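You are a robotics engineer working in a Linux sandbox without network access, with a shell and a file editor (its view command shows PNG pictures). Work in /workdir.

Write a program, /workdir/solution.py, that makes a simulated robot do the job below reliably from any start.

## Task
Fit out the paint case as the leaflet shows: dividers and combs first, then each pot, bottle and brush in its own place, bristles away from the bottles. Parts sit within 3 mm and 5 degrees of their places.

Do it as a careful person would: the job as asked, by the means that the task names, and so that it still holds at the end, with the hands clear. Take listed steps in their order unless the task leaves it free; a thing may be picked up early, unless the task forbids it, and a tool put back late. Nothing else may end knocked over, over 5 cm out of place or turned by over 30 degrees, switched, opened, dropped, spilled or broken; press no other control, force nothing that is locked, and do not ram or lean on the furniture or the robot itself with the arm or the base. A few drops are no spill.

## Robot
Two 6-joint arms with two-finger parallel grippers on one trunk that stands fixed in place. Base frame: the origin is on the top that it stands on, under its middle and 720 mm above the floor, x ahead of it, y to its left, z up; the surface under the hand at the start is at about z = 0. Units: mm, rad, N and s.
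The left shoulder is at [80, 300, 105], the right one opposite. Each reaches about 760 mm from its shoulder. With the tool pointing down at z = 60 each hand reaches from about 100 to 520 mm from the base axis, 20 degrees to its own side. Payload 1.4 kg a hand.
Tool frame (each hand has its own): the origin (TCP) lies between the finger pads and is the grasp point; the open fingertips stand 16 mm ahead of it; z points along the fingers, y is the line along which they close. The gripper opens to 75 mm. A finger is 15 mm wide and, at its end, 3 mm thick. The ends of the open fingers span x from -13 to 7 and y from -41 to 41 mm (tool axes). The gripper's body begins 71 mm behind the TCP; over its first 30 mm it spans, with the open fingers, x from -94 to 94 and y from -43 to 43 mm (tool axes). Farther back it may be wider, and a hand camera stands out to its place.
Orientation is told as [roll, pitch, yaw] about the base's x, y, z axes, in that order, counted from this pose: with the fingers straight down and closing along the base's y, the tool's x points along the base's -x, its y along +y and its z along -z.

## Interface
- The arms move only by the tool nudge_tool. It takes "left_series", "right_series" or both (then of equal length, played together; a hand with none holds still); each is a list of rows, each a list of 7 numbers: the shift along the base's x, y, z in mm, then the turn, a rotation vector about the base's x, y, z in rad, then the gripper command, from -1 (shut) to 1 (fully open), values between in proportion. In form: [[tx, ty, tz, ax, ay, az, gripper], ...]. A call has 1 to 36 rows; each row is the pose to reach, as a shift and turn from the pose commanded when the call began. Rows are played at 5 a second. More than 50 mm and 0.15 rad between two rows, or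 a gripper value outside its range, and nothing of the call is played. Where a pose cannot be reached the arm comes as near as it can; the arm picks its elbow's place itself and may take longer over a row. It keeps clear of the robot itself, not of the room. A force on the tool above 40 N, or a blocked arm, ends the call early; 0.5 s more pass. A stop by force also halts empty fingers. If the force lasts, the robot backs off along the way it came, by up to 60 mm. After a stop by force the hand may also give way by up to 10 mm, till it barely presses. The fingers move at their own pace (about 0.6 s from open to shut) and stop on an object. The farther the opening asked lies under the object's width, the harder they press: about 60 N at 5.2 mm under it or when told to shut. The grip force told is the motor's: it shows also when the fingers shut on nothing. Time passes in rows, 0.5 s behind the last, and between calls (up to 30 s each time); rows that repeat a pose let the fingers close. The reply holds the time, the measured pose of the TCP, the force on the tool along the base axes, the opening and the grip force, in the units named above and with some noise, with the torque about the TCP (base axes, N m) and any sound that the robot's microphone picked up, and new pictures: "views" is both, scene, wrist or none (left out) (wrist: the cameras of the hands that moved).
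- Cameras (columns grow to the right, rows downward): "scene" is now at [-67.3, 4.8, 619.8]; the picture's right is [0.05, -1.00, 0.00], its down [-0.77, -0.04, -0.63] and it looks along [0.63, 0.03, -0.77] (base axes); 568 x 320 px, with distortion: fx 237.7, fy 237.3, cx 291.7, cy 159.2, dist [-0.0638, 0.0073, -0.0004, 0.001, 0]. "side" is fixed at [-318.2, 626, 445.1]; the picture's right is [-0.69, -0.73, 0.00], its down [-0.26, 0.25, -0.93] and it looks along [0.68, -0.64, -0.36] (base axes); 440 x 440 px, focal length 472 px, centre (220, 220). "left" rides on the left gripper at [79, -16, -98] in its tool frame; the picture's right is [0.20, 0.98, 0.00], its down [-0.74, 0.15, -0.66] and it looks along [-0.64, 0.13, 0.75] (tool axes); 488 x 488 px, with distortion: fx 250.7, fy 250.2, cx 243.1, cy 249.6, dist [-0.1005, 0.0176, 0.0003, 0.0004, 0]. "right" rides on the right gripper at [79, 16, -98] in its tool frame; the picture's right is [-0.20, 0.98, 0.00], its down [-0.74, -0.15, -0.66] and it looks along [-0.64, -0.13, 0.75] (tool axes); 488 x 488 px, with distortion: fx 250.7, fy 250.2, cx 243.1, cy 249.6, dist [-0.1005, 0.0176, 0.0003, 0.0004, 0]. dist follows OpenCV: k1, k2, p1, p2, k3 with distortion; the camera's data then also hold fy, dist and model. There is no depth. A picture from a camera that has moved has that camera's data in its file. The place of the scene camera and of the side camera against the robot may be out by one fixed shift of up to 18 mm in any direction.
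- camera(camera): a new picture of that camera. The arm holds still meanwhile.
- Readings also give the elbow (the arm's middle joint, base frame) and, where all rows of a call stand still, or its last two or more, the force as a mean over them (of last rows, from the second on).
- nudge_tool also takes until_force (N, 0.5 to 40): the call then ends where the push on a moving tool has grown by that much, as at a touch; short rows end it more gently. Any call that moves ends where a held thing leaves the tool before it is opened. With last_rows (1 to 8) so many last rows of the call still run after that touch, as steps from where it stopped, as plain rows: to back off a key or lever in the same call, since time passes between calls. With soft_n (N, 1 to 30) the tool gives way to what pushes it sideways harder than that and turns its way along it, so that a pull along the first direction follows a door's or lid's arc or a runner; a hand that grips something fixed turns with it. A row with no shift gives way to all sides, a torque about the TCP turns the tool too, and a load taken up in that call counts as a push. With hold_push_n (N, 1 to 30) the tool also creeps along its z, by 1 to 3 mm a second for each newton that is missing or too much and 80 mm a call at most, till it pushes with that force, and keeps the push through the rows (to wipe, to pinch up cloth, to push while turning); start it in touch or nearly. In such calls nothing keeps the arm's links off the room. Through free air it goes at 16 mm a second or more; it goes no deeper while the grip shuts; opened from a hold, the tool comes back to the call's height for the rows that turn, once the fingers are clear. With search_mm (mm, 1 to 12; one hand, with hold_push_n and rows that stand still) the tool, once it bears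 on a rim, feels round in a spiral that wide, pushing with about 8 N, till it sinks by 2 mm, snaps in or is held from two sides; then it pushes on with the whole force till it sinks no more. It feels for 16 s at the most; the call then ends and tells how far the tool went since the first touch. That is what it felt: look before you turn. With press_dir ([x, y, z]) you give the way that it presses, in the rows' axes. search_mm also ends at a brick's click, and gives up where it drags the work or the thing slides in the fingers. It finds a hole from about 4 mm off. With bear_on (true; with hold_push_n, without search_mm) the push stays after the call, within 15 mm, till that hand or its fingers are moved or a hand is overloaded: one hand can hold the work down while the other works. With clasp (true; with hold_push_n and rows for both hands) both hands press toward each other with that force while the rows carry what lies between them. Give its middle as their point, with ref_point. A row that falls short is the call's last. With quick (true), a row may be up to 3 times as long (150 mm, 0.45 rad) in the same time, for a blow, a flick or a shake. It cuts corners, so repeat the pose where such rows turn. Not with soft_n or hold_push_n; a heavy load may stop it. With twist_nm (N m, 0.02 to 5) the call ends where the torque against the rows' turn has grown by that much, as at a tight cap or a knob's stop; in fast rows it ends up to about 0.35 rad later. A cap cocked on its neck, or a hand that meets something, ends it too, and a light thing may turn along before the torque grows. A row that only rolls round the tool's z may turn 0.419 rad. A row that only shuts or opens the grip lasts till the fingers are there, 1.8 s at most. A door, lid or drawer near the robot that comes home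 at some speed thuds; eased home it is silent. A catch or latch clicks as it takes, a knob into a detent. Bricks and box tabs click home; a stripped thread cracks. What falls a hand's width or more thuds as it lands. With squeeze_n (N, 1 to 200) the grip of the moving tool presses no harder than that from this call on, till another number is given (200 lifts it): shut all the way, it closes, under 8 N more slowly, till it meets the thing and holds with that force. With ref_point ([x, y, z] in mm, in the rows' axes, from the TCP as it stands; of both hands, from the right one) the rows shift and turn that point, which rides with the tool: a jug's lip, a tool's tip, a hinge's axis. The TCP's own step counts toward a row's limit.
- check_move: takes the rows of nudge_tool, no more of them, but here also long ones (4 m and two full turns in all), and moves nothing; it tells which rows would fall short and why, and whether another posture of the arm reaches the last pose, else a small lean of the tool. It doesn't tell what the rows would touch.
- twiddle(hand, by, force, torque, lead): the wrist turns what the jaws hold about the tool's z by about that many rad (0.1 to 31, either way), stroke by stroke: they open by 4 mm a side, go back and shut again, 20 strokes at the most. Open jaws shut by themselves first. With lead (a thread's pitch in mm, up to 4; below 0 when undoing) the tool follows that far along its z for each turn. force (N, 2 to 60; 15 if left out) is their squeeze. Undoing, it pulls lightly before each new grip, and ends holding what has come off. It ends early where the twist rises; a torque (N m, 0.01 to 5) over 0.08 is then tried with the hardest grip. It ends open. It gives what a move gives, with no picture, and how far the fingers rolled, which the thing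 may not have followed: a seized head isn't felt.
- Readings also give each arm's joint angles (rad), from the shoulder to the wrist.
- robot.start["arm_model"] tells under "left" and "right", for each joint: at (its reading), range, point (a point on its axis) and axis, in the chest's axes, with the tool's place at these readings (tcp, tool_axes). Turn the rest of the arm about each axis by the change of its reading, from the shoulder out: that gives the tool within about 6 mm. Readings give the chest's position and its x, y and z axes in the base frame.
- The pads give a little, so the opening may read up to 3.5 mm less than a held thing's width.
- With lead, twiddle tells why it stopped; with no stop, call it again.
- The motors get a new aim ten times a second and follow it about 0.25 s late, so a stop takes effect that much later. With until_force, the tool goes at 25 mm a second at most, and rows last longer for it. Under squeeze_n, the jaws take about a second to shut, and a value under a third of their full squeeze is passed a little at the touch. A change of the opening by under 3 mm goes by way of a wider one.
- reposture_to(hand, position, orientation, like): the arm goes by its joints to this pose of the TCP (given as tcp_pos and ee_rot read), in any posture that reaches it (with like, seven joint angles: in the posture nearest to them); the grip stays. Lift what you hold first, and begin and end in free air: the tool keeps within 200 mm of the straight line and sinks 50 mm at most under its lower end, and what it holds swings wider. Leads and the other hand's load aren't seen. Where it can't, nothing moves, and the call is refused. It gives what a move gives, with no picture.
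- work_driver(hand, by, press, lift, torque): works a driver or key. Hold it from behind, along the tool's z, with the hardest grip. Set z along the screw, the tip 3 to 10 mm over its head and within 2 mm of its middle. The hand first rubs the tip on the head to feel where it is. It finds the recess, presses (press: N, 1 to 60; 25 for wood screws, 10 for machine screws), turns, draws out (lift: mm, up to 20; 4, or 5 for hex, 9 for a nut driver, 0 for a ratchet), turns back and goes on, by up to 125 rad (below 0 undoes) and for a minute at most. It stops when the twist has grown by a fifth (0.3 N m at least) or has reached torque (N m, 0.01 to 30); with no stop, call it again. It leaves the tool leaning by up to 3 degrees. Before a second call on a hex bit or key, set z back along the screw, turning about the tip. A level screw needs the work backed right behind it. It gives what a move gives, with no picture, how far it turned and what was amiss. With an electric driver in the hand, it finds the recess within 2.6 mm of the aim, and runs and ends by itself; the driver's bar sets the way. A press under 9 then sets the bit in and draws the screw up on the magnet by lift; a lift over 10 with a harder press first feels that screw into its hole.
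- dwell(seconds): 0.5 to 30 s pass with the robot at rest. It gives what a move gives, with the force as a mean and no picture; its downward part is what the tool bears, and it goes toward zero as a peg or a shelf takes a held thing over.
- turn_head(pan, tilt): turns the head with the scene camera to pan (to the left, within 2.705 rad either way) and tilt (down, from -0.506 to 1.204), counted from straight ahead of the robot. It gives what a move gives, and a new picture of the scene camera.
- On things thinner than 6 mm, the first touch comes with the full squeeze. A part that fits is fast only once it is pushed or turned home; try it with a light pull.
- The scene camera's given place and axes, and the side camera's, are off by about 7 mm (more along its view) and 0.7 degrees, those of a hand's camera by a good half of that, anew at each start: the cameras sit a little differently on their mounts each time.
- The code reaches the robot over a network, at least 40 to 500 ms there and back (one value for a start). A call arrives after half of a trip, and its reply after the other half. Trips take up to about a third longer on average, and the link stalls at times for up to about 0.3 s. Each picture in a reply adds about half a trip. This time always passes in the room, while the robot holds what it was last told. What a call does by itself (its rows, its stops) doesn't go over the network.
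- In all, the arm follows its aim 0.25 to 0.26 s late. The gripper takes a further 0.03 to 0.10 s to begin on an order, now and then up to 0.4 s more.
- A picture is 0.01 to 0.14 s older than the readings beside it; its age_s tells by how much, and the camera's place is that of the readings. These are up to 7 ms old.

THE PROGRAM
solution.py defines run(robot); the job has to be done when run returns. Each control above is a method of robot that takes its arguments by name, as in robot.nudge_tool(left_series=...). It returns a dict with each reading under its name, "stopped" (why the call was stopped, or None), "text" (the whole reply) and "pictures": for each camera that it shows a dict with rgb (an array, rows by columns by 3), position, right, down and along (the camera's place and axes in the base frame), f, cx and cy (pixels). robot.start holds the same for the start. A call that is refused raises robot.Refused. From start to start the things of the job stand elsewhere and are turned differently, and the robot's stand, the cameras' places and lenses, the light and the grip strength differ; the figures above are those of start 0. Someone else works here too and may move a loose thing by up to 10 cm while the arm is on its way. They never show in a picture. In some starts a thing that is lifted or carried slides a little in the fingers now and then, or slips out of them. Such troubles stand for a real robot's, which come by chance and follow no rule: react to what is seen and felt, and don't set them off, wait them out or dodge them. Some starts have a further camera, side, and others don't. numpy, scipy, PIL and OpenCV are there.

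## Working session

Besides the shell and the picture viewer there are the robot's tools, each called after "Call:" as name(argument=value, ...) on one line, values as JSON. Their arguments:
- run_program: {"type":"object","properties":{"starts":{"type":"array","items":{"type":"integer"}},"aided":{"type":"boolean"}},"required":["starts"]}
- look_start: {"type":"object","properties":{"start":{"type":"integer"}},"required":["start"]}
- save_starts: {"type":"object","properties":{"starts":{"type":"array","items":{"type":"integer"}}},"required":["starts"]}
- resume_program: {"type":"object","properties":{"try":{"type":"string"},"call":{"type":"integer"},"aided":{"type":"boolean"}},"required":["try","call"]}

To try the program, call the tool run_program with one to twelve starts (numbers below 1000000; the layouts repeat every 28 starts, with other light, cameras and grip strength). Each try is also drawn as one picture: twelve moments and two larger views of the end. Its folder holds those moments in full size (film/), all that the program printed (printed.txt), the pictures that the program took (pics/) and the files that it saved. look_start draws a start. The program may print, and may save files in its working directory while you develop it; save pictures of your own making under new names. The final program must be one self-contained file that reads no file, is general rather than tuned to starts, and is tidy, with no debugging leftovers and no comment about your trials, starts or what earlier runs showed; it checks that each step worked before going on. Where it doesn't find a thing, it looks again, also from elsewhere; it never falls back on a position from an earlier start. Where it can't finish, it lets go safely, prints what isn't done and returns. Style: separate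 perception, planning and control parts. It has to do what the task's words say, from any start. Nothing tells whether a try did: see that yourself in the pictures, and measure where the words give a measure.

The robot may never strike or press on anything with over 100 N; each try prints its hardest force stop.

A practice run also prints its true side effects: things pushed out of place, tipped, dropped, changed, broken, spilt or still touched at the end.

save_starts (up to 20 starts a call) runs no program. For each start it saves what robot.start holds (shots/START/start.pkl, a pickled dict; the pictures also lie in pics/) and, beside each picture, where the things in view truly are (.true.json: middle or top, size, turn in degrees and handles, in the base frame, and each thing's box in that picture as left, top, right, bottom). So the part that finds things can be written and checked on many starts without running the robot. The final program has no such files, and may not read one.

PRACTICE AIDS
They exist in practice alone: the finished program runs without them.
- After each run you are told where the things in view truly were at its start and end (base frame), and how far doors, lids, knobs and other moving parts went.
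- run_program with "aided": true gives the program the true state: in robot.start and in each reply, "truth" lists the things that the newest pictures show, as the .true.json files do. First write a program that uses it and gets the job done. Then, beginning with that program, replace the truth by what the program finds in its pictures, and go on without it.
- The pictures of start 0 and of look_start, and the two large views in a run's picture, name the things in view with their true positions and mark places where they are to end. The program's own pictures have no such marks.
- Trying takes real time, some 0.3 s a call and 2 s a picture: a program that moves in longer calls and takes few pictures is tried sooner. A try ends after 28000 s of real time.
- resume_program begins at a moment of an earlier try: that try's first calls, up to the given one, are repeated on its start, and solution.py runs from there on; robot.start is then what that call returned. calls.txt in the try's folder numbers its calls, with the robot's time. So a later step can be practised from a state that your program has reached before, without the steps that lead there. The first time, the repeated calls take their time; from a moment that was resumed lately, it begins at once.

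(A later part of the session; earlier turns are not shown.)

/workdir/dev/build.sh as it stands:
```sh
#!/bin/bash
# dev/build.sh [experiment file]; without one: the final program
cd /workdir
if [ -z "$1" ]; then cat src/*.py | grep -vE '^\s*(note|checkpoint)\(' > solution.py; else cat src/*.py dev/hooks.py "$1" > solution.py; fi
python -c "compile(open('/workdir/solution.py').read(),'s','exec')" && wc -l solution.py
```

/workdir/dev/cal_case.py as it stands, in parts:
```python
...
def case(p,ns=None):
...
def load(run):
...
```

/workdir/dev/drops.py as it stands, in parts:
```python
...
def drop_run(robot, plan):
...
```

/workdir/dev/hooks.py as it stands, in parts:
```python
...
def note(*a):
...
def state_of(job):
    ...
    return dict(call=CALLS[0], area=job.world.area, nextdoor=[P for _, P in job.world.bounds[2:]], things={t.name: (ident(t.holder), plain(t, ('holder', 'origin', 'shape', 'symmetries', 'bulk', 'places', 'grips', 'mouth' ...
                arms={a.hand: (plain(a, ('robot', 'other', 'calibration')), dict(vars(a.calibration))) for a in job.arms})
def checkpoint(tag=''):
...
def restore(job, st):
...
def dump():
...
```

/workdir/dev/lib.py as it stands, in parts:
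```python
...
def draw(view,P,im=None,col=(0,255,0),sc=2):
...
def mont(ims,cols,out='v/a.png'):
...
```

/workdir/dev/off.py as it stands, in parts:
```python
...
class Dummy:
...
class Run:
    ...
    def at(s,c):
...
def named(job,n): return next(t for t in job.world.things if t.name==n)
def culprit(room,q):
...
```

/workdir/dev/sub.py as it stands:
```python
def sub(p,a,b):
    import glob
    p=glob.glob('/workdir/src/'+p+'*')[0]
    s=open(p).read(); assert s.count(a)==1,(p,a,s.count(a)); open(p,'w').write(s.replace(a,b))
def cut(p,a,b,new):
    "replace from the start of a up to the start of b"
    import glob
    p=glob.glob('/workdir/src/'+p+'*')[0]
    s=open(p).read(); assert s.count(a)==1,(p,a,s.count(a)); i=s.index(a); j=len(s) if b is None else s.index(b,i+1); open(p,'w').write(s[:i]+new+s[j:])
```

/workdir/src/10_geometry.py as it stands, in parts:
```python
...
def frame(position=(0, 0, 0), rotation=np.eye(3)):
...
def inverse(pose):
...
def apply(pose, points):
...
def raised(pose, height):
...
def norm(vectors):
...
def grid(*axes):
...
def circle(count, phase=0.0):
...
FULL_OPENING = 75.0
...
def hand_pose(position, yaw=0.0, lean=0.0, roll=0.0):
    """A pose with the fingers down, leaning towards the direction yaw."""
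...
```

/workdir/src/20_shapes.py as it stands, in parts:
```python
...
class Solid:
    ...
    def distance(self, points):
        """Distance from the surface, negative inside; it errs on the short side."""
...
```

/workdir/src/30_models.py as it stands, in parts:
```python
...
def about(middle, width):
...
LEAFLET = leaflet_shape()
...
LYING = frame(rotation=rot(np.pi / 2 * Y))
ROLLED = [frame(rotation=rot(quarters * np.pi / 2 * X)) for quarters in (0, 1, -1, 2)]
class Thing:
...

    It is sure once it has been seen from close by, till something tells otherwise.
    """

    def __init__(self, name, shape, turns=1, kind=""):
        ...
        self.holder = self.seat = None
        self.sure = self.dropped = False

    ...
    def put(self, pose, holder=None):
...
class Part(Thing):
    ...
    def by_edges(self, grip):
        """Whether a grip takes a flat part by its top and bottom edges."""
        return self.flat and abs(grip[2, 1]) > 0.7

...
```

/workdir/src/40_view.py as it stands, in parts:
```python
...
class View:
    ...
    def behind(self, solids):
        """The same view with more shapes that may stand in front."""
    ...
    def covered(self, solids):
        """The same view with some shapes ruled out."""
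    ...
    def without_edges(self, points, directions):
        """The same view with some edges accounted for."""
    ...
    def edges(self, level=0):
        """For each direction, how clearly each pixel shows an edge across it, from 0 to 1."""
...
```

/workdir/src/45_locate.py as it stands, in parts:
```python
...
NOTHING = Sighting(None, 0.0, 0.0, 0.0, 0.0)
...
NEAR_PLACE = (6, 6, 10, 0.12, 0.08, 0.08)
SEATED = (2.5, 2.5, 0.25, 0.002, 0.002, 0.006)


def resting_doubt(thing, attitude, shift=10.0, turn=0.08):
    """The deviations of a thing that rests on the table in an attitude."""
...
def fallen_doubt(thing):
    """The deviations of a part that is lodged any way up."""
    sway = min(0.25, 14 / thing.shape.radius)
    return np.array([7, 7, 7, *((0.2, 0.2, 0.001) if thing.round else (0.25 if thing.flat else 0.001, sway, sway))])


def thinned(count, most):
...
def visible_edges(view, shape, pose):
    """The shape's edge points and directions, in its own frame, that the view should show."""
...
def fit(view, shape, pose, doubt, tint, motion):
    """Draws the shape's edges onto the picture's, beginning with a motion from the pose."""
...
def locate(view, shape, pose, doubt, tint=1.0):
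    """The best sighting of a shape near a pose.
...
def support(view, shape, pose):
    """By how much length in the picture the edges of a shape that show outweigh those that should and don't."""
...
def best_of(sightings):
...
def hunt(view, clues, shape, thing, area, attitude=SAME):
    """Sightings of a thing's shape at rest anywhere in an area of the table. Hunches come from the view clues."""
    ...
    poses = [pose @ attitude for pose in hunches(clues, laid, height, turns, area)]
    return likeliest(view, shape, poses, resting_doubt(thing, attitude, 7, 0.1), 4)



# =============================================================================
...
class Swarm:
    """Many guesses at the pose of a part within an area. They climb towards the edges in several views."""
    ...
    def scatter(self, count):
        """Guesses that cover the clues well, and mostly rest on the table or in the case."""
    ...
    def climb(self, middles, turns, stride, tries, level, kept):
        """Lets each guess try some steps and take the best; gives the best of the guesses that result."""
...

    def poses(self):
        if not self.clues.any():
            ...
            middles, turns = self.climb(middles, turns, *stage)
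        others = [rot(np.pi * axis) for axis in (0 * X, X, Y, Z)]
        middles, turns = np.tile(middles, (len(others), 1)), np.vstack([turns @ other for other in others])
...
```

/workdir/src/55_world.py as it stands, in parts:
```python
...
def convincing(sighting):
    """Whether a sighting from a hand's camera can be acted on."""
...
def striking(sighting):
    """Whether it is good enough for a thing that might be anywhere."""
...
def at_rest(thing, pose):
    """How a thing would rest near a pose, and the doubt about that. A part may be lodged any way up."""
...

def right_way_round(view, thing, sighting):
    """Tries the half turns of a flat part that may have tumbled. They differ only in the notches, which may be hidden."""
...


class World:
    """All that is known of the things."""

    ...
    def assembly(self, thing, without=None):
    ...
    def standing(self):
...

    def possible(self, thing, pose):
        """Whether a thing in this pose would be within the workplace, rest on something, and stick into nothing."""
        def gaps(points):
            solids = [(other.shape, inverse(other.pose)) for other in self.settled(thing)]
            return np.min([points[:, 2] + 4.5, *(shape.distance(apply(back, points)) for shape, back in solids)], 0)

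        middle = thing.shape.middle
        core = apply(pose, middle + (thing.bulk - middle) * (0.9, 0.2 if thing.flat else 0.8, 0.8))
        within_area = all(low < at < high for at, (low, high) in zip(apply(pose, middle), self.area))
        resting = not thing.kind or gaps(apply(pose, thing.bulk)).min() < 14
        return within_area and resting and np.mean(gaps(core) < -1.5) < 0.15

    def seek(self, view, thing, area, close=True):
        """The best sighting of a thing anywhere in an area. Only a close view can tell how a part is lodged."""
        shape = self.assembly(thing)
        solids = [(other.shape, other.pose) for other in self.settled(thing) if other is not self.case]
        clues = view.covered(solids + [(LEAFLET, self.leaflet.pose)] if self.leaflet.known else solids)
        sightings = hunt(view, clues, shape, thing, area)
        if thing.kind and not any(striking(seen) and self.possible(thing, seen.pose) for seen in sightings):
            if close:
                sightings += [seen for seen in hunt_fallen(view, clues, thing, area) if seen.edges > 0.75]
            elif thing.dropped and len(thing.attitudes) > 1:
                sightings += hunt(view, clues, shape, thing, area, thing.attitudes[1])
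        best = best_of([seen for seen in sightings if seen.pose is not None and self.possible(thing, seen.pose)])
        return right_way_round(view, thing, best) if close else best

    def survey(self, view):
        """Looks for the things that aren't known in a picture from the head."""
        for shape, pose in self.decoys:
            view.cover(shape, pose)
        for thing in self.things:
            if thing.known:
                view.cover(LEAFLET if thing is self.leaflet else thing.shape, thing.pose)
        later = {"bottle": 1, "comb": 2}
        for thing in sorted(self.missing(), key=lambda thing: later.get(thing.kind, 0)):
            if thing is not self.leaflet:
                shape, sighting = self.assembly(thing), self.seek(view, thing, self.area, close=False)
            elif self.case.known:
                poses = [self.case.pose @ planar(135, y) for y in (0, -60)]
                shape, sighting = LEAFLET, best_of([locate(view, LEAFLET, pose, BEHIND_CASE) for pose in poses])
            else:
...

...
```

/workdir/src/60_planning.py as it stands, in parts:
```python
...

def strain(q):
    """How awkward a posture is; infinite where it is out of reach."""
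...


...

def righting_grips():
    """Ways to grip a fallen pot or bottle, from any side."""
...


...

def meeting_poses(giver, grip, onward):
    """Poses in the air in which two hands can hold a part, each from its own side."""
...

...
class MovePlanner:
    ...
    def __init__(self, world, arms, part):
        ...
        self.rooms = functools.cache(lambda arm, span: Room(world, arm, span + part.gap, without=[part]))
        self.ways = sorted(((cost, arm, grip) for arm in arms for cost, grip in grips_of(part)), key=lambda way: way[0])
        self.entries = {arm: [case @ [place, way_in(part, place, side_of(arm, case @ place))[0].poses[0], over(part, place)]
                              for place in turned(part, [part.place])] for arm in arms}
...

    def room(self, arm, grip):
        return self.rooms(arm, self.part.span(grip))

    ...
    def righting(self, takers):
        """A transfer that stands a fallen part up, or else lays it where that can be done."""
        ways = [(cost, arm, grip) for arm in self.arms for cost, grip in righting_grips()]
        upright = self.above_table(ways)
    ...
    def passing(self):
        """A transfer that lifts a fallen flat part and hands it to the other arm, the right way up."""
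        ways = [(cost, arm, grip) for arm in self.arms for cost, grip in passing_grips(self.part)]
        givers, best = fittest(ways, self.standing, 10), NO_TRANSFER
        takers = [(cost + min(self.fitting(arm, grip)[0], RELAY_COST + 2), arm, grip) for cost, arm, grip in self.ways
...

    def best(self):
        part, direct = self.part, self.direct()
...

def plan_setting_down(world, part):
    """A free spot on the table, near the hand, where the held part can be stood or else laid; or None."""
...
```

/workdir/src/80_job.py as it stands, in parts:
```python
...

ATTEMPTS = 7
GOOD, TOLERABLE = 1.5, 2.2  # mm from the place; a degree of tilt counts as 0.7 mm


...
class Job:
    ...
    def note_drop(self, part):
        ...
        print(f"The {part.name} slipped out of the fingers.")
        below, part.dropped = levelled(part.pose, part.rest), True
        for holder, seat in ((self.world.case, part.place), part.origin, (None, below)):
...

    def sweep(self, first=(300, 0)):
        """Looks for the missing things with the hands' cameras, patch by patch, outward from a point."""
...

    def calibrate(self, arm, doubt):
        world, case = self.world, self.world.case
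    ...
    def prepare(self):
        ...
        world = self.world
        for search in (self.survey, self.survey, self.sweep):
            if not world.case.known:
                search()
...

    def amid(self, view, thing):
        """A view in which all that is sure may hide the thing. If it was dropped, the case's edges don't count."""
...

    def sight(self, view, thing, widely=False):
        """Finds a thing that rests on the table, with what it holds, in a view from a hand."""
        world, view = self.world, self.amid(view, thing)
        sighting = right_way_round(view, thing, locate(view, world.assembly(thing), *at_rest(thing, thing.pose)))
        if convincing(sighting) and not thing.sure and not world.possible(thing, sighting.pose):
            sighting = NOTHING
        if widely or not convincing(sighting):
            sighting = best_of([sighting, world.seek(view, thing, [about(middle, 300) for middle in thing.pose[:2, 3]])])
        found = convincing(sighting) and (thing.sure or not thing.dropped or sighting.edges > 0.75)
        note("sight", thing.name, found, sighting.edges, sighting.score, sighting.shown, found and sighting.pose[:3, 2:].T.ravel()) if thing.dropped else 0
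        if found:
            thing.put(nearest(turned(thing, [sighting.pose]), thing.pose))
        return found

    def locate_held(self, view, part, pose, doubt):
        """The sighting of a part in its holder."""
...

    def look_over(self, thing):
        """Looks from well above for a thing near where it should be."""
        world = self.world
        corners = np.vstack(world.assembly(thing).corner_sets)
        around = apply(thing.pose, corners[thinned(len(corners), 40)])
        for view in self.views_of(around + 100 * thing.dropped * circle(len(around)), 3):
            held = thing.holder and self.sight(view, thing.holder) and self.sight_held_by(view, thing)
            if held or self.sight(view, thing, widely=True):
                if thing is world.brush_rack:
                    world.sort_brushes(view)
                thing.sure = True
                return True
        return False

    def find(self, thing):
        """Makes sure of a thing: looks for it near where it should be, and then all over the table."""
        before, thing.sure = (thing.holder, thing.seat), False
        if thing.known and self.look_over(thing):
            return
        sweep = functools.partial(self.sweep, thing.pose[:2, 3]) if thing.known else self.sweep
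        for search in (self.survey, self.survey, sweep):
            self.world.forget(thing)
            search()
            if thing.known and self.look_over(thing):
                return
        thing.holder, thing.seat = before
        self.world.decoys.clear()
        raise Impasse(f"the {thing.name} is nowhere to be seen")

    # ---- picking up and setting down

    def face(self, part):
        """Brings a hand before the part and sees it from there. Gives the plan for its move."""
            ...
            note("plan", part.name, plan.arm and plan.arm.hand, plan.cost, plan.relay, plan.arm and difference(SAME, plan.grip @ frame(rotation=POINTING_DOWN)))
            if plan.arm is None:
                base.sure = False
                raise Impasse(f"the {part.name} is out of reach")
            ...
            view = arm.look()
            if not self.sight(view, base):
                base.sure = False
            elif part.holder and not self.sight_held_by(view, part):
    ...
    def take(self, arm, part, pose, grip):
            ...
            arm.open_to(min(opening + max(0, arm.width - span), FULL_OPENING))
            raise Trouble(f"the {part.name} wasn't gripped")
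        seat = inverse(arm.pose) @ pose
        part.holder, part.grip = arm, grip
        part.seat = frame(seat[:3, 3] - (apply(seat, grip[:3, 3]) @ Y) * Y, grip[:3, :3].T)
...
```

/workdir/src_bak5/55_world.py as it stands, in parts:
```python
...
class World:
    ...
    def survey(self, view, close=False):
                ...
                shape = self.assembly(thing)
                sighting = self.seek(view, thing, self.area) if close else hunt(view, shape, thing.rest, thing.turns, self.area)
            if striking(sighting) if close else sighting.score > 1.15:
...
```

```bash
cd /workdir; cp -r src src_bak7; cat > /tmp/ed.py <<'EOF'
exec(open('/workdir/dev/sub.py').read())
cut('55','def right_way_round(','class World:','')
cut('55','    def possible(self','    def survey(self',
'''    def possible(self, thing, pose):
        """Whether a thing in this pose would be within the workplace, rest on something, and stick into nothing."""
        def gaps(points):
            solids = [(other.shape, inverse(other.pose)) for other in self.settled(thing)]
            return np.min([points[:, 2] + 4.5, *(shape.distance(apply(back, points)) for shape, back in solids)], 0)

        middle = thing.shape.middle
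        core = apply(pose, middle + (thing.bulk - middle) * (0.9, 0.2 if thing.flat else 0.8, 0.8))
        within_area = all(low < at < high for at, (low, high) in zip(apply(pose, middle), self.area))
        resting = not thing.kind or gaps(apply(pose, thing.bulk)).min() < 14
        return within_area and resting and any(np.mean(gaps(core + up * Z) < -1.5) < 0.15 for up in (0, 5))

    def amid(self, view, thing):
        """A view in which all that is sure may hide a thing. If that has tumbled, their edges don't count."""
        result = view.behind([(other.shape, other.pose) for other in self.settled(thing)])
        if not thing.tumbled:
            return result
        for other in self.settled(thing):
            if not other.holder and norm(other.pose[:3, 3] - view.eye) < 360 + other.shape.radius:
                shape = self.assembly(other, thing)
                seen = locate(view, shape, other.pose, SETTLED)
                if seen.edges > 0.5:
                    points, directions = visible_edges(view, shape, seen.pose)
                    result = result.without_edges(apply(seen.pose, points), directions @ seen.pose[:3, :3].T)
        return result.covered([(LEAFLET, self.leaflet.pose), *view.blinds])

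    def seek(self, view, thing, area):
        """The best sighting of a thing at rest anywhere in an area of the table."""
        solids = [(other.shape, other.pose) for other in self.settled(thing) if other is not self.case]
        clues = view.covered(solids + [(LEAFLET, self.leaflet.pose)] if self.leaflet.known else solids)
        sightings = [seen for attitude in thing.attitudes[:1 + thing.tumbled]
                     for seen in hunt(view, clues, self.assembly(thing), thing, area, attitude)]
        return best_of([seen for seen in sightings if seen.pose is not None and self.possible(thing, seen.pose)])

    def make_out(self, views, part, area):
        """Finds a part that may lie any way up in an area. At least two of the views have to agree on its pose."""
        if len(views) < 2:
            return False
        views, found = [self.amid(view, part) for view in views], []
        at_rest_in = [self.seek(view, part, area).pose for view in views]
        for pose in Swarm(views, part, area).poses([pose for pose in at_rest_in if pose is not None]):
            sightings = [fit(view, part.shape, pose, np.array(AGREED), 1, np.zeros(6)) for view in views]
            supports = [support(view, part.shape, seen.pose) if seen.colour > 0.1 else 0 for view, seen in zip(views, sightings)]
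            note("  swarm", apply(pose, part.shape.middle), pose[:3, 2], np.round(supports), np.array([s.colour for s in sightings]), self.possible(part, pose))
            if sorted(supports)[-2] > 25 and sum(supports) > 80 and self.possible(part, pose):
                found.append((sum(supports), pose))
        if found:
            part.put(max(found, key=lambda row: row[0])[1])
        return bool(found)

''')
sub('55','self.seek(view, thing, self.area, close=False)','self.seek(view, thing, self.area)')
sub('45','SEATED = (2.5, 2.5, 0.25, 0.002, 0.002, 0.006)\n','SEATED = (2.5, 2.5, 0.25, 0.002, 0.002, 0.006)\nSETTLED = (5, 5, 3, 0.01, 0.01, 0.03)\nAGREED = (2, 2, 2, 0.02, 0.02, 0.02)\n')
sub('45','''    sway = min(0.25, 14 / thing.shape.radius)
    return np.array([7, 7, 7, *((0.2, 0.2, 0.001) if thing.round else (0.25 if thing.flat else 0.001, sway, sway))])''',
'''    sway = min(0.12, 5 / thing.shape.radius)
    return np.array([4, 4, 4, *((sway, sway, 0.001) if thing.round else (0.12 if thing.flat else 0.001, sway, sway))])''')
cut('45','    def poses(self):','        others = [rot','''    def poses(self, hints):
        """The best guesses. The hints join them for the last stages."""
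        if not self.clues.any():
            return []
        middles, turns = self.scatter(100000)
        for stage in ((0, 0, 3, 2000), (5, 6, 3, 600), (4, 12, 2, 150), (3, 30, 2, 30)):
            middles, turns = self.climb(middles, turns, *stage)
        middles = np.array([*middles, *(apply(pose, self.shape.middle) for pose in hints)])
        turns = np.array([*turns, *(pose[:3, :3] for pose in hints)])
''')
sub('45','''resting_doubt(thing, attitude, 7, 0.1), 4)


''','''resting_doubt(thing, attitude, 7, 0.1), 4)

''')
sub('30','self.sure = self.dropped = False','self.sure = self.tumbled = False')
sub('30','till something tells otherwise.\n','till something tells otherwise.\n    A part that has tumbled may lie any way up, and on anything.\n')
sub('80','below, part.dropped = levelled','below, part.tumbled = levelled')
cut('80','    def sweep(self','    def calibrate','''    def sweep(self, thing, first=(300, 0)):
        """Looks for a thing with the hands' cameras, patch by patch, outward from a point."""
        world = self.world
        right, left = world.area[1]
        for patch in sorted(grid((150, 400), np.arange(right + 120, left, 190)), key=lambda patch: norm(patch - first)):
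            views = self.views_of(grid(*(np.linspace(*about(middle, 200), 4) for middle in patch), [10]), 1 + 2 * thing.tumbled)
            if thing.tumbled:
                world.make_out(list(views), thing, [about(middle, 400) for middle in patch])
            for view in views:
                sighting = world.seek(world.amid(view, thing), thing, world.area)
                if striking(sighting):
                    world.stand_up(thing, sighting.pose)
            if thing.known:
                note("swept", thing.name, thing.pose[:3, 3])
                return

''')
sub('80','for search in (self.survey, self.survey, self.sweep):\n            if not world.case.known','for search in (self.survey, self.survey, lambda: self.sweep(world.case)):\n            if not world.case.known')
cut('80','    def amid(self','    def locate_held','''    def sight(self, view, thing, widely=False):
        """Finds a thing that rests on the table, with what it holds, in a view from a hand."""
        world, view = self.world, self.world.amid(view, thing)
        sighting = locate(view, world.assembly(thing), *at_rest(thing, thing.pose))
        if convincing(sighting) and not thing.sure and not world.possible(thing, sighting.pose):
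            sighting = NOTHING
        if widely or not convincing(sighting) and not thing.tumbled:
            sighting = best_of([sighting, world.seek(view, thing, [about(middle, 300) for middle in thing.pose[:2, 3]])])
        if convincing(sighting):
            thing.put(nearest(turned(thing, [sighting.pose]), thing.pose))
        return convincing(sighting)

''')
cut('80','    def look_over(self','        thing.holder, thing.seat = before','''    def look_over(self, thing):
        """Looks from well above for a thing near where it should be."""
        world, views = self.world, []
        corners = np.vstack(world.assembly(thing).corner_sets)
        around = apply(thing.pose, corners[thinned(len(corners), 40)])
        for view in self.views_of(around + 80 * thing.tumbled * circle(len(around)), 3):
            views.append(view)
            held = thing.holder and self.sight(view, thing.holder) and self.sight_held_by(view, thing)
            if held or not thing.tumbled and self.sight(view, thing, widely=True):
                if thing is world.brush_rack:
                    world.sort_brushes(view)
                thing.sure = True
                return True
        if thing.kind:
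            before, thing.tumbled = thing.tumbled, True
            thing.sure = world.make_out(views, thing, [about(middle, 400) for middle in thing.pose[:2, 3]])
            thing.tumbled = thing.sure or before
            note("made out", thing.name, thing.sure, apply(thing.pose, thing.shape.middle), thing.pose[:3, 2])
        return thing.sure

    def find(self, thing):
        """Makes sure of a thing: looks for it near where it should be, and then all over the table."""
        before, thing.sure = (thing.holder, thing.seat), False
        if thing.known and self.look_over(thing):
            return
        first = thing.pose[:2, 3] if thing.known else (300, 0)
        for search in (self.survey, self.survey, lambda: self.sweep(thing, first)):
            self.world.forget(thing)
            search()
            if thing.known and self.look_over(thing):
                return
''')
sub('80','''        thing.holder, thing.seat = before
''','''        thing.holder, thing.seat = before
        thing.tumbled = bool(thing.kind)
''')
sub('80','''            if not self.sight(view, base):
                base.sure = False''','''            if not self.sight(view, base) and not base.tumbled:
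                base.sure = False''')
sub('80','''            raise Trouble(f"the {part.name} wasn't gripped")
        seat = inverse(arm.pose) @ pose
        part.holder, part.grip = arm, grip''','''            part.sure = not part.tumbled
            raise Trouble(f"the {part.name} wasn't gripped")
        seat = inverse(arm.pose) @ pose
        part.holder, part.grip, part.tumbled = arm, grip, False''')
EOF
python /tmp/ed.py; grep -n "dropped" src/* ; cat dev/lib.py | head -30
```

```text
import glob,pickle,sys,json,os,time
for _f in sorted(glob.glob('/workdir/src/*.py')): exec(compile(open(_f).read(),_f,'exec'))
np.set_printoptions(precision=2,suppress=True,linewidth=200)
def readpose(r,h): return frame(r[h+'_tcp_pos'],Rotation.from_euler('xyz',r[h+'_ee_rot']).as_matrix()@POINTING_DOWN)
def campose(p):
    u,_,v=np.linalg.svd(np.array([p['right'],p['down'],p['along']]).T); return frame(p['position'],u@v)
def draw(view,P,im=None,col=(0,255,0),sc=2):
    if im is None: im=cv2.resize(view.rgb[...,::-1],None,fx=sc,fy=sc,interpolation=cv2.INTER_CUBIC)
    for u in view.project(P):
        if view.contains(u,0): cv2.circle(im,tuple(int(round(v)) for v in ((u+.5)*sc-.5)*16),14,col,-1,cv2.LINE_AA,4)
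    return im
def mont(ims,cols,out='v/a.png'):
    H=max(i.shape[0] for i in ims);W=max(i.shape[1] for i in ims)
    ims=[cv2.copyMakeBorder(np.ascontiguousarray(i),0,H-i.shape[0],0,W-i.shape[1],0) for i in ims]
    while len(ims)%cols: ims.append(ims[0]*0)
    cv2.imwrite(out,np.vstack([np.hstack(ims[i:i+cols]) for i in range(0,len(ims),cols)]))
```

```bash
cd /workdir; cat > dev/lodged.py <<'EOF'
exec(open('dev/off.py').read())
CASES={'a':[('034_start12','comb 1',(902,919,945)),('034_start14','short divider 2',(595,598)),('034_start13','long divider',(130,133)),('034_start14','comb 1',(1055,1118,1122)),('034_start15','long divider',(132,144)),('034_start12','short divider 2',(883,886))],
'b':[('027_start18','blue pot',(432,435,439)),('027_start18','blue pot',(447,450,454)),('027_start20','orange pot',(324,328,331)),('027_start20','orange pot',(345,348,358)),('027_start23','blue pot',(593,597,600)),('027_start23','blue pot',(612,616,625))]}
ims=[]; NOTES=[]
def note(*a): NOTES.append(a)
for name,n,cs in CASES[sys.argv[1]]:
    r=Run(name); views=[]; t=time.time(); NOTES.clear()
    job,arm,view=r.at(cs[0]); centre=named(job,n).pose[:2,3].copy()
    for c in cs:
        job,arm,view=r.at(c); w=job.world; p=named(job,n); views.append(view)
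    p.tumbled=True; p.sure=False
    T=[np.array(x['centre']) for c in cs for x in r.R[c]['truth'] if n.split()[0] in x['name'] and n.split()[-1][:3] in x['name']+'1 2']
    ok=w.make_out(views,p,[about(x,400) for x in centre])
    print(name,n,ok,'%.0fs'%(time.time()-t),'centre',centre,'truth',T[:1] if 'pot' in n else '', 'off %.0f'%min([999]+[norm(apply(p.pose,p.shape.middle)-x) for x in T]))
    NOTES.sort(key=lambda a:-a[3].sum())
    for a in NOTES[:2]+NOTES[-1:]: print('    ',*a[1:],flush=True)
    for v in views: ims.append(draw(v,apply(p.pose,visible_edges(v,p.shape,p.pose)[0]),sc=1)[::-1,::-1][130:])
mont(ims,6,'v/%s.png'%sys.argv[1])
EOF
export OMP_NUM_THREADS=1 OPENBLAS_NUM_THREADS=1; (python dev/lodged.py a > /tmp/a.txt 2>&1 &  python dev/lodged.py b > /tmp/b.txt 2>&1; wait); cat /tmp/a.txt /tmp/b.txt
```

```text
034_start12 comb 1 True 36s centre [371.45  66.91] truth  off 4
     [362.74  33.21  21.06] [-0.74 -0.67  0.04] [ 53.  92. 117.] [0.13 0.16 0.48] True
     [363.2   33.25  20.38] [-0.73 -0.68  0.03] [  0.  86. 114.] [0.07 0.17 0.51] True
     [372.07  -7.77  27.41] [ 0.65  0.59 -0.48] [-53.   0. -76.] [0.14 0.09 0.37] True
034_start14 short divider 2 True 22s centre [459.76 274.79] truth  off 7
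     [456.29 340.17  19.73] [-0.73 -0.42  0.55] [107.  91.] [0.67 0.61] True
     [449.15 338.5   25.12] [-0.7  -0.47  0.54] [119.  78.] [0.67 0.61] True
     [442.3  334.17  30.3 ] [-0.79 -0.13  0.61] [108. -20.] [0.56 0.49] True
034_start13 long divider True 23s centre [415.56 219.32] truth  off 5
     [425.87 212.74  31.38] [ 1.    0.08 -0.03] [293. 250.] [0.84 0.76] False
     [424.79 213.6   32.8 ] [1.   0.09 0.02] [286. 252.] [0.82 0.75] False
     [424.15 213.88  32.66] [ 1.   -0.01  0.07] [252. 207.] [0.82 0.72] True
034_start14 comb 1 True 27s centre [336.37  94.95] truth  off 1
     [348.6   85.12  26.84] [ 0.   -0.01  1.  ] [127.  68.  99.] [0.57 0.56 0.45] True
     [350.13  84.48  24.66] [0.04 0.07 1.  ] [94. 61. 68.] [0.57 0.58 0.4 ] True
     [381.43 251.36  59.18] [ 0.64  0.68 -0.37] [0 0 0] [-0.    0.01  0.  ] False
034_start15 long divider True 27s centre [332.63 188.96] truth  off 10
     [255.29 182.28  18.51] [-0.47 -0.03  0.88] [338. 233.] [0.52 0.5 ] True
     [255.58 183.71  16.67] [-0.44  0.    0.9 ] [259. 269.] [0.45 0.46] True
     [250.99 178.04  27.1 ] [-0.49  0.03  0.87] [-52. 166.] [0.36 0.56] True
034_start12 short divider 2 True 22s centre [475.    94.39] truth  off 2
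     [496.96 178.72   4.8 ] [-0.1   0.99  0.06] [113.  93.] [0.95 0.97] True
     [495.71 178.9    4.69] [-0.09  0.99  0.07] [106.  94.] [0.94 0.96] True
     [488.24 178.32   9.77] [-0.09  0.99  0.06] [50. 83.] [0.88 0.95] True
027_start18 blue pot True 35s centre [441.46 124.75] truth [array([422., -32.,  18.])] off 4
     [426.22 -33.01  16.95] [ 0.93 -0.36 -0.01] [54. 26. 78.] [0.75 0.72 0.87] True
     [425.16 -32.15  18.21] [ 0.94 -0.34  0.  ] [57. 23. 74.] [0.74 0.75 0.86] True
     [425.95 -32.51  17.65] [-0.94  0.35 -0.  ] [ 24.  35. -29.] [0.41 0.37 0.38] True
027_start18 blue pot True 36s centre [441.5  -24.81] truth [array([422., -32.,  18.])] off 4
     [424.5  -31.22  15.53] [ 0.94 -0.33  0.01] [58. 78. 63.] [0.81 0.75 0.86] True
     [424.56 -32.1   16.77] [ 0.93 -0.36  0.04] [55. 84. 57.] [0.83 0.73 0.86] True
     [425.47 -31.89  16.43] [ 0.92 -0.38  0.06] [36. 83. 30.] [0.84 0.75 0.87] True
027_start20 orange pot True 37s centre [429.09 -51.73] truth [array([ 376., -149.,   18.])] off 3
     [ 378.19 -149.56   16.83] [ 0.14  0.99 -0.  ] [116.  72.   0.] [0.52 0.77 0.  ] True
     [ 378.32 -149.73   17.91] [ 0.13  0.99 -0.03] [102.  59.   0.] [0.5  0.76 0.  ] True
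     [515.01 -44.9   71.05] [-0.53 -0.79  0.31] [  0. -90.   0.] [0.   0.21 0.  ] False
Traceback (most recent call last):
  File "/workdir/dev/lodged.py", line 8, in <module>
    job,arm,view=r.at(cs[0]); centre=named(job,n).pose[:2,3].copy()
                                     ~~~~~~~~~~~~~~~~~^^^^^^
TypeError: 'NoneType' object is not subscriptable
```

```bash
cd /workdir; cat > dev/lodged2.py <<'EOF'
exec(open('dev/off.py').read())
Arm.admits=lambda *a: True
CASES=[('034_start12','comb 1',902,(362.74,33.21,21.06)),('034_start14','short divider 2',595,0),('034_start13','long divider',130,0),('034_start14','comb 1',1055,0),('034_start15','long divider',132,0),('034_start12','short divider 2',883,0),('027_start18','blue pot',447,0),('027_start20','orange pot',324,0)]
VIEWS={902:(902,919,945),595:(595,598),130:(130,133),1055:(1055,1118,1122),132:(132,144),883:(883,886),447:(447,450,454),324:(324,328,331)}
for name,n,c,_ in CASES[int(sys.argv[1])::2]:
    f='/tmp/lodged_%s_%d.pkl'%(name,c)
    if not os.path.exists(f):
        r=Run(name); views=[]
        job,arm,view=r.at(c); centre=named(job,n).pose[:2,3].copy()
        for k in VIEWS[c]:
            job,arm,view=r.at(k); w=job.world; p=named(job,n); views.append(view)
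        p.tumbled=True; p.sure=False
        w.make_out(views,p,[about(x,400) for x in centre]); p.sure=True
        pickle.dump(state_of(job),open(f,'wb'))
    job=Job(Dummy(pickle.load(open('/workdir/shots/0/start.pkl','rb')))); JOB[0]=job; restore(job,f); p=named(job,n); w=job.world
    for a in job.arms: a.snags=[]
    p.place=w.free_places(p)[0]
    t=time.time(); plan=MovePlanner(w,job.arms,p).best()
    print(name,n,'in case frame',apply(inverse(w.case.pose)@p.pose,p.shape.middle),(inverse(w.case.pose)@p.pose)[:3,[0,2]].T.ravel(),'->',plan.arm and plan.arm.hand,'%.1f'%plan.cost,plan.relay,plan.onward is not None,'%.0fs'%(time.time()-t),flush=True)
EOF
export OMP_NUM_THREADS=1 OPENBLAS_NUM_THREADS=1; (python dev/lodged2.py 0 > /tmp/a.txt 2>&1 &  python dev/lodged2.py 1 > /tmp/b.txt 2>&1; wait); cat /tmp/a.txt /tmp/b.txt
```

```text
Traceback (most recent call last):
  File "/workdir/dev/lodged2.py", line 14, in <module>
    pickle.dump(state_of(job),open(f,'wb'))
    ~~~~~~~~~~~^^^^^^^^^^^^^^^^^^^^^^^^^^^^
AttributeError: Can't get local object 'Run.at.<locals>.<lambda>'
Traceback (most recent call last):
  File "/workdir/dev/lodged2.py", line 14, in <module>
    pickle.dump(state_of(job),open(f,'wb'))
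    ~~~~~~~~~~~^^^^^^^^^^^^^^^^^^^^^^^^^^^^
AttributeError: Can't get local object 'Run.at.<locals>.<lambda>'
```

```bash
cd /workdir; rm -f /tmp/lodged_*; sed -i "s/plain(a, ('robot', 'other', 'calibration'))/plain(a, ('robot', 'other', 'calibration', 'picture'))/" dev/hooks.py
export OMP_NUM_THREADS=1 OPENBLAS_NUM_THREADS=1; (python dev/lodged2.py 0 > /tmp/a.txt 2>&1 &  python dev/lodged2.py 1 > /tmp/b.txt 2>&1; wait); cat /tmp/a.txt /tmp/b.txt
```

```text
034_start12 comb 1 in case frame [-42.97  28.91  21.62] [-0.64  0.77 -0.01 -0.77 -0.64  0.04] -> left 4.4 True True 4s
034_start13 long divider in case frame [41.03 -5.58 35.95] [-0.04 -0.98  0.19  0.99 -0.02  0.14] -> left 4.7 True True 2s
034_start15 long divider in case frame [-110.37  -41.22   14.54] [-0.08  1.   -0.02 -0.41 -0.01  0.91] -> None inf False False 2s
027_start18 blue pot in case frame [  53.18 -223.72   14.32] [-0.24 -0.74 -0.63  0.95 -0.3  -0.01] -> left 1.3 True False 6s
034_start14 short divider 2 in case frame [ 92.74 294.79  23.88] [ 0.5  -0.78 -0.37 -0.64 -0.63  0.44] -> None inf False False 0s
034_start14 comb 1 in case frame [-19.33  50.86  26.14] [ 0.85 -0.53 -0.04  0.01 -0.06  1.  ] -> left 1.3 False False 1s
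034_start12 short divider 2 in case frame [ 98.35 167.3    3.51] [ 1.    0.08  0.03 -0.08  1.    0.04] -> None inf False False 0s
027_start20 orange pot in case frame [  -9.34 -270.24   18.95] [-0.21  0.02 -0.98  0.12  0.99 -0.  ] -> None inf False False 4s
```

```bash
cd /workdir; cat > dev/map.py <<'EOF'
def mapview(job,p,size=420,sc=1.6):
    "top view around the part"
    c=apply(p.pose,p.shape.middle); im=np.full((int(size*sc),)*2+(3,),255,np.uint8)
    px=lambda P: np.rint(np.c_[size/2-(P[:,1]-c[1]),size/2-(P[:,0]-c[0])]*sc).astype(np.int32)
    for t in job.world.things:
        if t.known:
            for cs in t.shape.corner_sets:
                cv2.polylines(im,[cv2.convexHull(px(apply(t.pose,cs)))],True,(0,0,255) if t is p else (90,90,90),1,cv2.LINE_AA)
    for s,P in job.world.bounds:
        for cs in s.corner_sets: cv2.polylines(im,[cv2.convexHull(px(apply(P,cs)))],True,(200,0,0),1)
    cv2.putText(im,'%s %s'%(p.name,c.round()),(5,18),0,.55,(0,0,0),1)
    return im
EOF
cat > /tmp/t.py <<'EOF'
exec(open('dev/off.py').read()); exec(open('dev/map.py').read())
Arm.admits=lambda *a: True
ims=[]
for name,n,c in [('034_start14','short divider 2',595),('034_start15','long divider',132),('034_start12','short divider 2',883),('027_start20','orange pot',324)]:
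    job=Job(Dummy(pickle.load(open('/workdir/shots/0/start.pkl','rb')))); JOB[0]=job; restore(job,'/tmp/lodged_%s_%d.pkl'%(name,c)); p=named(job,n); w=job.world
    ims.append(mapview(job,p,340,1.4))
    M=MovePlanner(w,job.arms,p)
    grips=righting_grips() if p.round else passing_grips(p)+grips_of(p)
    rows=[]
    for arm in job.arms:
        for cost,g in grips:
            for pose in turned(p,[p.pose]):
                tool=pose@g; q=arm.calibration.joints(tool)
                if tool[2,2]<-.3 and strain(q)<np.inf: rows.append((M.room(arm,g).at(q),arm,g,q,tool))
    rows.sort(key=lambda r:-r[0]); print(name,n,len(rows))
    for r in rows[:4]: print('   ',r[1].hand,r[2][:3,3],r[4][:3,2],'%.1f'%strain(r[3]),culprit(M.room(r[1],r[2]),r[3]))
mont(ims,4)
EOF
python /tmp/t.py
```

```text
034_start14 short divider 2 17
    left [15.36 13.32 15.  ] [ 0.06 -0.6  -0.8 ] 0.3 3.3 table [ 7. 25. 16.]
    left [ 3.  0. 29.] [ 0.74  0.4  -0.53] 0.3 -0.3 short divider 5 [  7. -26. -37.]
    left [ 3.  0. 29.] [ 0.82 -0.03 -0.58] 0.2 -1.3 short divider 5 [-12. -20. -20.]
    left [ 3.  0. 29.] [ 0.81  0.12 -0.57] 0.2 -1.6 short divider 5 [ -0. -30. -42.]
034_start15 long divider 138
    left [-22.5   0.   28. ] [ 0.41 -0.17 -0.9 ] 0.1 -0.6 comb 2 [-19. -16.  -4.]
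    left [22.5  0.  28. ] [ 0.41 -0.17 -0.9 ] 0.1 -0.6 comb 2 [-19. -16.  -4.]
    right [22.5  0.  28. ] [ 0.34  0.55 -0.77] 0.3 -1.3 comb 2 [-14.  15.  -2.]
    right [-22.5   0.   28. ] [ 0.34  0.55 -0.77] 0.3 -1.3 comb 2 [-14.  15.  -2.]
034_start12 short divider 2 14
    left [ 20.76 -15.2   15.  ] [ 0.45  0.1  -0.89] 0.1 1.1 table [  7. -25.  16.]
    left [ 22.92 -15.08  15.  ] [ 0.32  0.08 -0.95] 0.1 1.0 table [  7. -25.  16.]
    left [ 25.18 -14.57  15.  ] [ 0.17  0.07 -0.98] 1.2 1.0 table [  7. -25.  16.]
    left [-32.08 -15.08  15.  ] [ 0.32  0.08 -0.95] 0.1 -4.8 case [  7. -22. -24.]
027_start20 orange pot 614
    right [-6.98  0.   44.5 ] [-0.22 -0.04 -0.98] 0.5 -4.0 yellow pot [ 7. 28. 16.]
    right [-6.98  0.   43.45] [-0.2   0.11 -0.97] 0.2 -4.3 yellow pot [ 7. 28. 16.]
    right [-6.98  0.   36.5 ] [-0.22 -0.04 -0.98] 0.4 -4.3 yellow pot [-4. 28. 16.]
    right [-6.82  0.   42.41] [-0.17  0.25 -0.95] 0.2 -4.6 yellow pot [ 7. 28. 16.]
```

View /workdir/v/a.png

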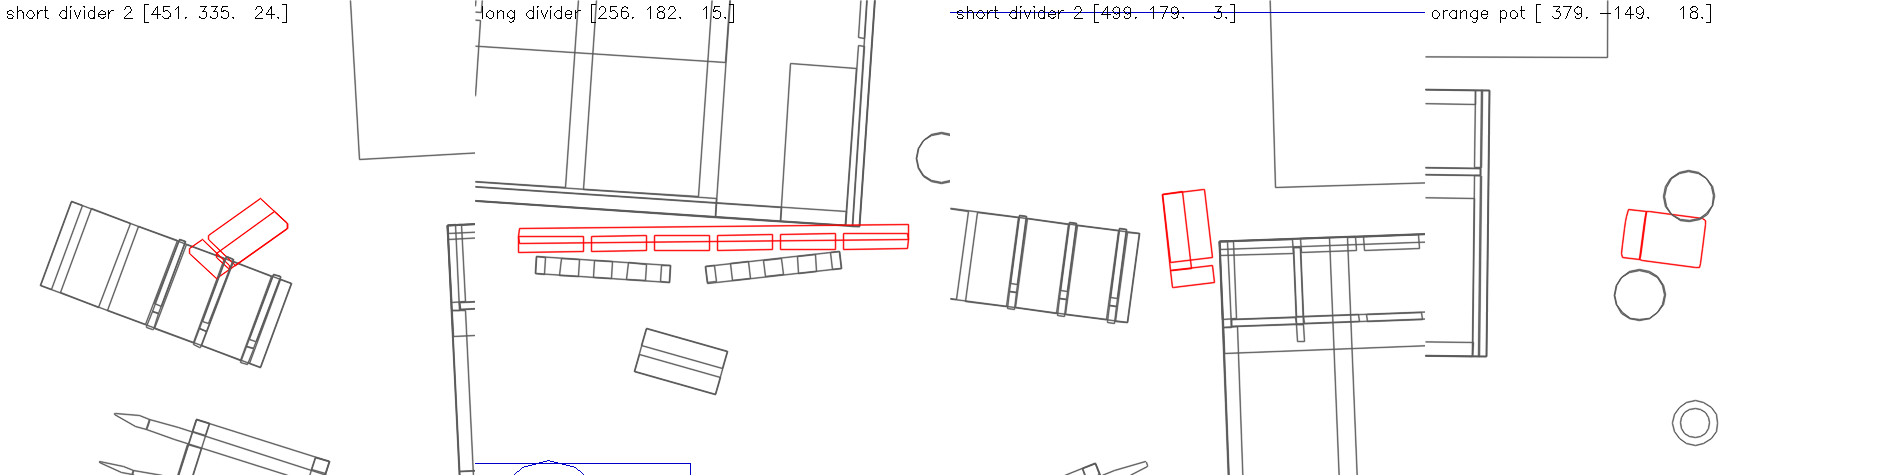

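```bash
cd /workdir; cat > /tmp/ed.py <<'EOF'
exec(open('/workdir/dev/sub.py').read())
cut('60','def righting_grips(','def meeting_poses','''def righting_grips(part):
    """Ways to grip a fallen pot or bottle: from any side, or by its two ends."""
    grips = [(0.02 * abs(z - 36), backed_off(hand_pose((0, 0, z), 0, lean), 7))
             for z in (16, 26, 36, 44) for lean in np.linspace(-2.4, 2.4, 33)]
    lying = frame(part.shape.middle) @ inverse(LYING)
    ends = [(0.5, lying @ backed_off(hand_pose(0 * Z, yaw, 0), 9)) for yaw in (np.pi / 2, -np.pi / 2)]
    return grips + ends * (part.shape.size[2] + part.gap < FULL_OPENING)


def grips_along(part, attitude, shares):
    """Ways to grip a flat part that rests in an attitude, at some shares of the way from its middle to its ends."""
    half, reach = abs(attitude[2, :3] @ part.shape.size) / 2, min(part.shape.size[0] / 2 - 6, 67.5)
    grips, resting = [], frame(part.shape.middle) @ inverse(attitude)
    for share, yaw, lean in itertools.product(shares, (0, np.pi), LEANS):
        tips = (share * reach, 0, max(0.7 - half + 7 * abs(np.sin(lean)), half - 11))
        grips.append((2 * lean ** 2, resting @ backed_off(hand_pose(tips, yaw, lean), 15.5)))
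    return grips


''')
sub('60','''        self.ways = sorted(((cost, arm, grip) for arm in arms for cost, grip in grips_of(part)), key=lambda way: way[0])
''','''        self.ways = sorted(self.either_arm(grips_of(part)), key=lambda way: way[0])
''')
sub('60','''    def room(self, arm, grip):
''','''    def either_arm(self, grips):
        return [(cost, arm, grip) for arm in self.arms for cost, grip in grips]

    def room(self, arm, grip):
''')
sub('60','ways = [(cost, arm, grip) for arm in self.arms for cost, grip in righting_grips()]','ways = self.either_arm(righting_grips(self.part))')
sub('60','''        """A transfer that lifts a fallen flat part and hands it to the other arm, the right way up."""
        ways = [(cost, arm, grip) for arm in self.arms for cost, grip in passing_grips(self.part)]
''','''        """A transfer that lifts a fallen flat part near an end, and hands it to the other arm the right way up."""
        ways = [way for attitude in ROLLED[1:] for way in self.either_arm(grips_along(self.part, attitude, (-1, 1)))]
''')
cut('60','    def best(self):','def plan_setting_down','''    def shifting(self, attitude):
        """A transfer that takes a cramped flat part wherever it can be gripped, and sets it down in the open."""
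        ways = self.either_arm(grips_along(self.part, attitude, np.linspace(-1.3, 1.3, 9) if self.part.kind == "long"
                                           else np.linspace(-1, 1, 5)))
        takers = [(*way, None) for way in self.either_arm(grips_along(self.part, attitude, (-1, 1))) if way[0] < 0.05]
        return self.relay(ways, takers, attitude)

    def best(self):
        part, direct = self.part, self.direct()
        if direct.cost < RELAY_COST + 1:
            return direct
        ways, fallen = self.above_table(self.ways), not part.holder and part.fallen(part.pose)
        takers = fittest(ways, self.fitting)
        relay = self.righting(takers) if part.round and part.fallen(part.pose) else self.relay(ways, takers)
        if part.flat and fallen and relay.cost > RELAY_COST:
            relay = cheapest(relay, self.passing())
        if part.flat and part.tumbled and cheapest(relay, direct) is NO_TRANSFER:
            relay = cheapest(*map(self.shifting, ROLLED))
        return relay if relay.cost + RELAY_COST < direct.cost else direct


''')
sub('60','''def strain(q):''','''def cheapest(*transfers):
    return min(transfers, key=lambda transfer: transfer.cost)


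def strain(q):''')
sub('30','''        """Whether a grip takes a flat part by its top and bottom edges."""
        return self.flat and abs(grip[2, 1]) > 0.7''','''        """Whether a grip takes the part by its top and its bottom."""
        return bool(self.flat or self.round) and abs(grip[2, 1]) > 0.7''')
sub('80','''            if plan.arm is None:
''','''            if plan.arm is None and part.gap > LEAST_GAP:
                part.gap = LEAST_GAP
                continue
            if plan.arm is None:
''')
sub('80','ATTEMPTS = 7\n','ATTEMPTS = 7\nLEAST_GAP = 8\n')
EOF
python /tmp/ed.py; sed -i 's/    t=time.time(); plan=MovePlanner(w,job.arms,p).best()/    t=time.time(); plan=MovePlanner(w,job.arms,p).best()\n    if plan.arm is None: p.gap=8; plan=MovePlanner(w,job.arms,p).best()/; s/plan.onward is not None,/plan.onward is not None,"gap",p.gap,plan.arm and (plan.grip[:3,3],plan.target[:3,3],plan.target[2,:3]),/' dev/lodged2.py
export OMP_NUM_THREADS=1 OPENBLAS_NUM_THREADS=1; (python dev/lodged2.py 0 > /tmp/a.txt 2>&1 &  python dev/lodged2.py 1 > /tmp/b.txt 2>&1; wait); cat /tmp/a.txt /tmp/b.txt | cut -d'>' -f2
```

```text
 left 4.4 True True gap 14 (array([-37.42, -11.58,  15.  ]), array([268.43,  12.67, 235.1 ]), array([-0.23, -0.68,  0.7 ])) 4s
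 left 4.8 True True gap 14 (array([ 70.58, -14.78,  15.  ]), array([331.81,  29.37, 170.76]), array([-0.72, -0.68, -0.11])) 2s
 left 2.9 True False gap 14 (array([-4.58,  0.  , 33.81]), array([192.46,   1.66,   0.  ]), array([0., 0., 1.])) 6s
Traceback (most recent call last):

    t=time.time(); plan=MovePlanner(w,job.arms,p).best()
                        ~~~~~~~~~~~~~~~~~~~~~~~~~~~~~~^^
  File "/workdir/src/60_planning.py", line 405, in best
    relay = self.righting(takers) if part.round and part.fallen(part.pose) else self.relay(ways, takers)
            ~~~~~~~~~~~~~^^^^^^^^
  File "/workdir/src/60_planning.py", line 352, in righting
    ways = self.either_arm(righting_grips(self.part))
                           ~~~~~~~~~~~~~~^^^^^^^^^^^
  File "/workdir/src/60_planning.py", line 220, in righting_grips
    return grips + ends * (part.shape.size[2] + part.gap < FULL_OPENING)
                   ~~~~~^~~~~~~~~~~~~~~~~~~~~~~~~~~~~~~~~~~~~~~~~~~~~~~~
TypeError: can't multiply sequence by non-int of type 'numpy.bool'
 None inf False False gap 8 None 1s
 left 1.3 False False gap 14 (array([ 0.,  0., 26.]), array([335.13,  94.16,   4.73]), array([-0.,  0.,  1.])) 1s
 left 6.5 True False gap 14 (array([ 22.92, -15.08,  15.  ]), array([382.87, 333.78,   2.5 ]), array([ 0., -1.,  0.])) 3s
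Traceback (most recent call last):

    t=time.time(); plan=MovePlanner(w,job.arms,p).best()
                        ~~~~~~~~~~~~~~~~~~~~~~~~~~~~~~^^
  File "/workdir/src/60_planning.py", line 405, in best
    relay = self.righting(takers) if part.round and part.fallen(part.pose) else self.relay(ways, takers)
            ~~~~~~~~~~~~~^^^^^^^^
  File "/workdir/src/60_planning.py", line 352, in righting
    ways = self.either_arm(righting_grips(self.part))
                           ~~~~~~~~~~~~~~^^^^^^^^^^^
  File "/workdir/src/60_planning.py", line 220, in righting_grips
    return grips + ends * (part.shape.size[2] + part.gap < FULL_OPENING)
                   ~~~~~^~~~~~~~~~~~~~~~~~~~~~~~~~~~~~~~~~~~~~~~~~~~~~~~
TypeError: can't multiply sequence by non-int of type 'numpy.bool'
```

```bash
cd /workdir; python - <<'EOF'
exec(open('/workdir/dev/sub.py').read())
sub('60','return grips + ends * (part.shape.size[2] + part.gap < FULL_OPENING)','return grips + ends if part.shape.size[2] + part.gap < FULL_OPENING else grips')
EOF
cat > /tmp/t.py <<'EOF'
exec(open('dev/off.py').read()); exec(open('dev/map.py').read())
Arm.admits=lambda *a: True
for name,n,c in [('034_start14','short divider 2',595),('027_start20','orange pot',324)]:
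    job=Job(Dummy(pickle.load(open('/workdir/shots/0/start.pkl','rb')))); JOB[0]=job; restore(job,'/tmp/lodged_%s_%d.pkl'%(name,c)); p=named(job,n); w=job.world
    for a in job.arms: a.snags=[]
    p.gap=8
    M=MovePlanner(w,job.arms,p); print(M.best()[:2])
    grips=righting_grips(p) if p.round else [g for A in ROLLED for g in grips_along(p,A,np.linspace(-1,1,5))]
    rows=[]
    for arm in job.arms:
        for cost,g in grips:
            for pose in turned(p,[p.pose]):
                tool=pose@g; q=arm.calibration.joints(tool)
                if tool[2,2]<-.3 and strain(q)<np.inf: rows.append((M.room(arm,g).at(q),arm,g,q,tool))
    rows.sort(key=lambda r:-r[0]); print(name,n,len(rows))
    for r in rows[:6]: print('   ',r[1].hand,r[2][:3,3],r[4][:3,2],'%.1f'%strain(r[3]),culprit(M.room(r[1],r[2]),r[3]),M.standing(r[1],r[2])[0],[strain(r[1].calibration.joints(t)) for t in (backed_off(r[4],60),raised(r[4],25))])
EOF
python /tmp/t.py
```

```text
(inf, None)
034_start14 short divider 2 78
    left [ 1.61 13.32 15.  ] [ 0.06 -0.6  -0.8 ] 0.4 9.8 table [ 7. 22. 16.] inf [inf, np.float64(0.6502690333187933)]
    left [-12.14  13.32  15.  ] [ 0.06 -0.6  -0.8 ] 0.4 8.2 short divider 5 [  7. -19.   5.] inf [inf, np.float64(0.7741735014228345)]
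    left [15.36 13.32 15.  ] [ 0.06 -0.6  -0.8 ] 0.3 4.6 table [ 7. 22. 16.] inf [inf, np.float64(0.5479209062333845)]
    left [-25.89  13.32  15.  ] [ 0.06 -0.6  -0.8 ] 0.5 3.4 short divider 5 [ 6. 19. -2.] inf [inf, inf]
    left [ 7.01  0.   32.96] [ 0.79  0.26 -0.56] 0.2 -0.5 short divider 5 [  7. -20. -31.] inf [np.float64(0.24318547440364646), np.float64(0.23422507420781646)]
    left [-4.58  0.   33.81] [ 0.74  0.4  -0.53] 0.3 -0.7 short divider 5 [-10. -17. -20.] inf [np.float64(0.2727187848835678), np.float64(0.26501174948748485)]
(np.float64(0.9839643781529221), <__main__.Arm object at 0x7f1540cf9e00>)
027_start20 orange pot 623
    right [-9.   0.  28.2] [ 0.54 -0.07 -0.84] 0.1 6.5 yellow pot [  7.  32. -36.] 0.30735006146951804 [np.float64(0.12898522898275755), np.float64(0.1165464565157844)]
    right [-9.   0.  28.2] [ 0.3  -0.04 -0.95] 0.1 4.4 green pot [-30. -32. -19.] 0.30735006146951804 [np.float64(0.085786596536191), np.float64(0.08144388444359459)]
    right [-9.   0.  28.2] [ 0.74 -0.1  -0.67] 0.2 3.2 yellow pot [  4.  32. -44.] 0.30735006146951804 [np.float64(0.17767773660506753), np.float64(0.15207667335613828)]
    right [-9.   0.  28.2] [ 0.05 -0.01 -1.  ] 0.1 0.9 green pot [-30. -32. -19.] 0.30735006146951804 [np.float64(0.07680764250885685), np.float64(0.05284321407863114)]
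    right [-9.   0.  28.2] [-0.21  0.03 -0.98] 0.3 0.2 green pot [-30. -32. -19.] 0.30735006146951804 [inf, inf]
    right [-6.98  0.   43.45] [-0.2   0.11 -0.97] 0.2 -1.4 yellow pot [ 7. 25. 16.] inf [inf, np.float64(0.42028861503276105)]
```

```bash
cd /workdir; cat dev/drops.py > dev/e5.py; cat >> dev/e5.py <<'EOF'
def run(robot):
    drop_run(robot, lambda dice: [('long divider', .2), ('short divider 1', 0), ('short divider 2', 0), ('red pot', 1), ('orange pot', 1), (dice.choice(['brown bottle', 'oil bottle']), .7), (dice.choice(['yellow pot', 'green pot', 'blue pot', 'purple pot']), 1)])
EOF
dev/build.sh dev/e5.py
```

```text
2719 solution.py
```

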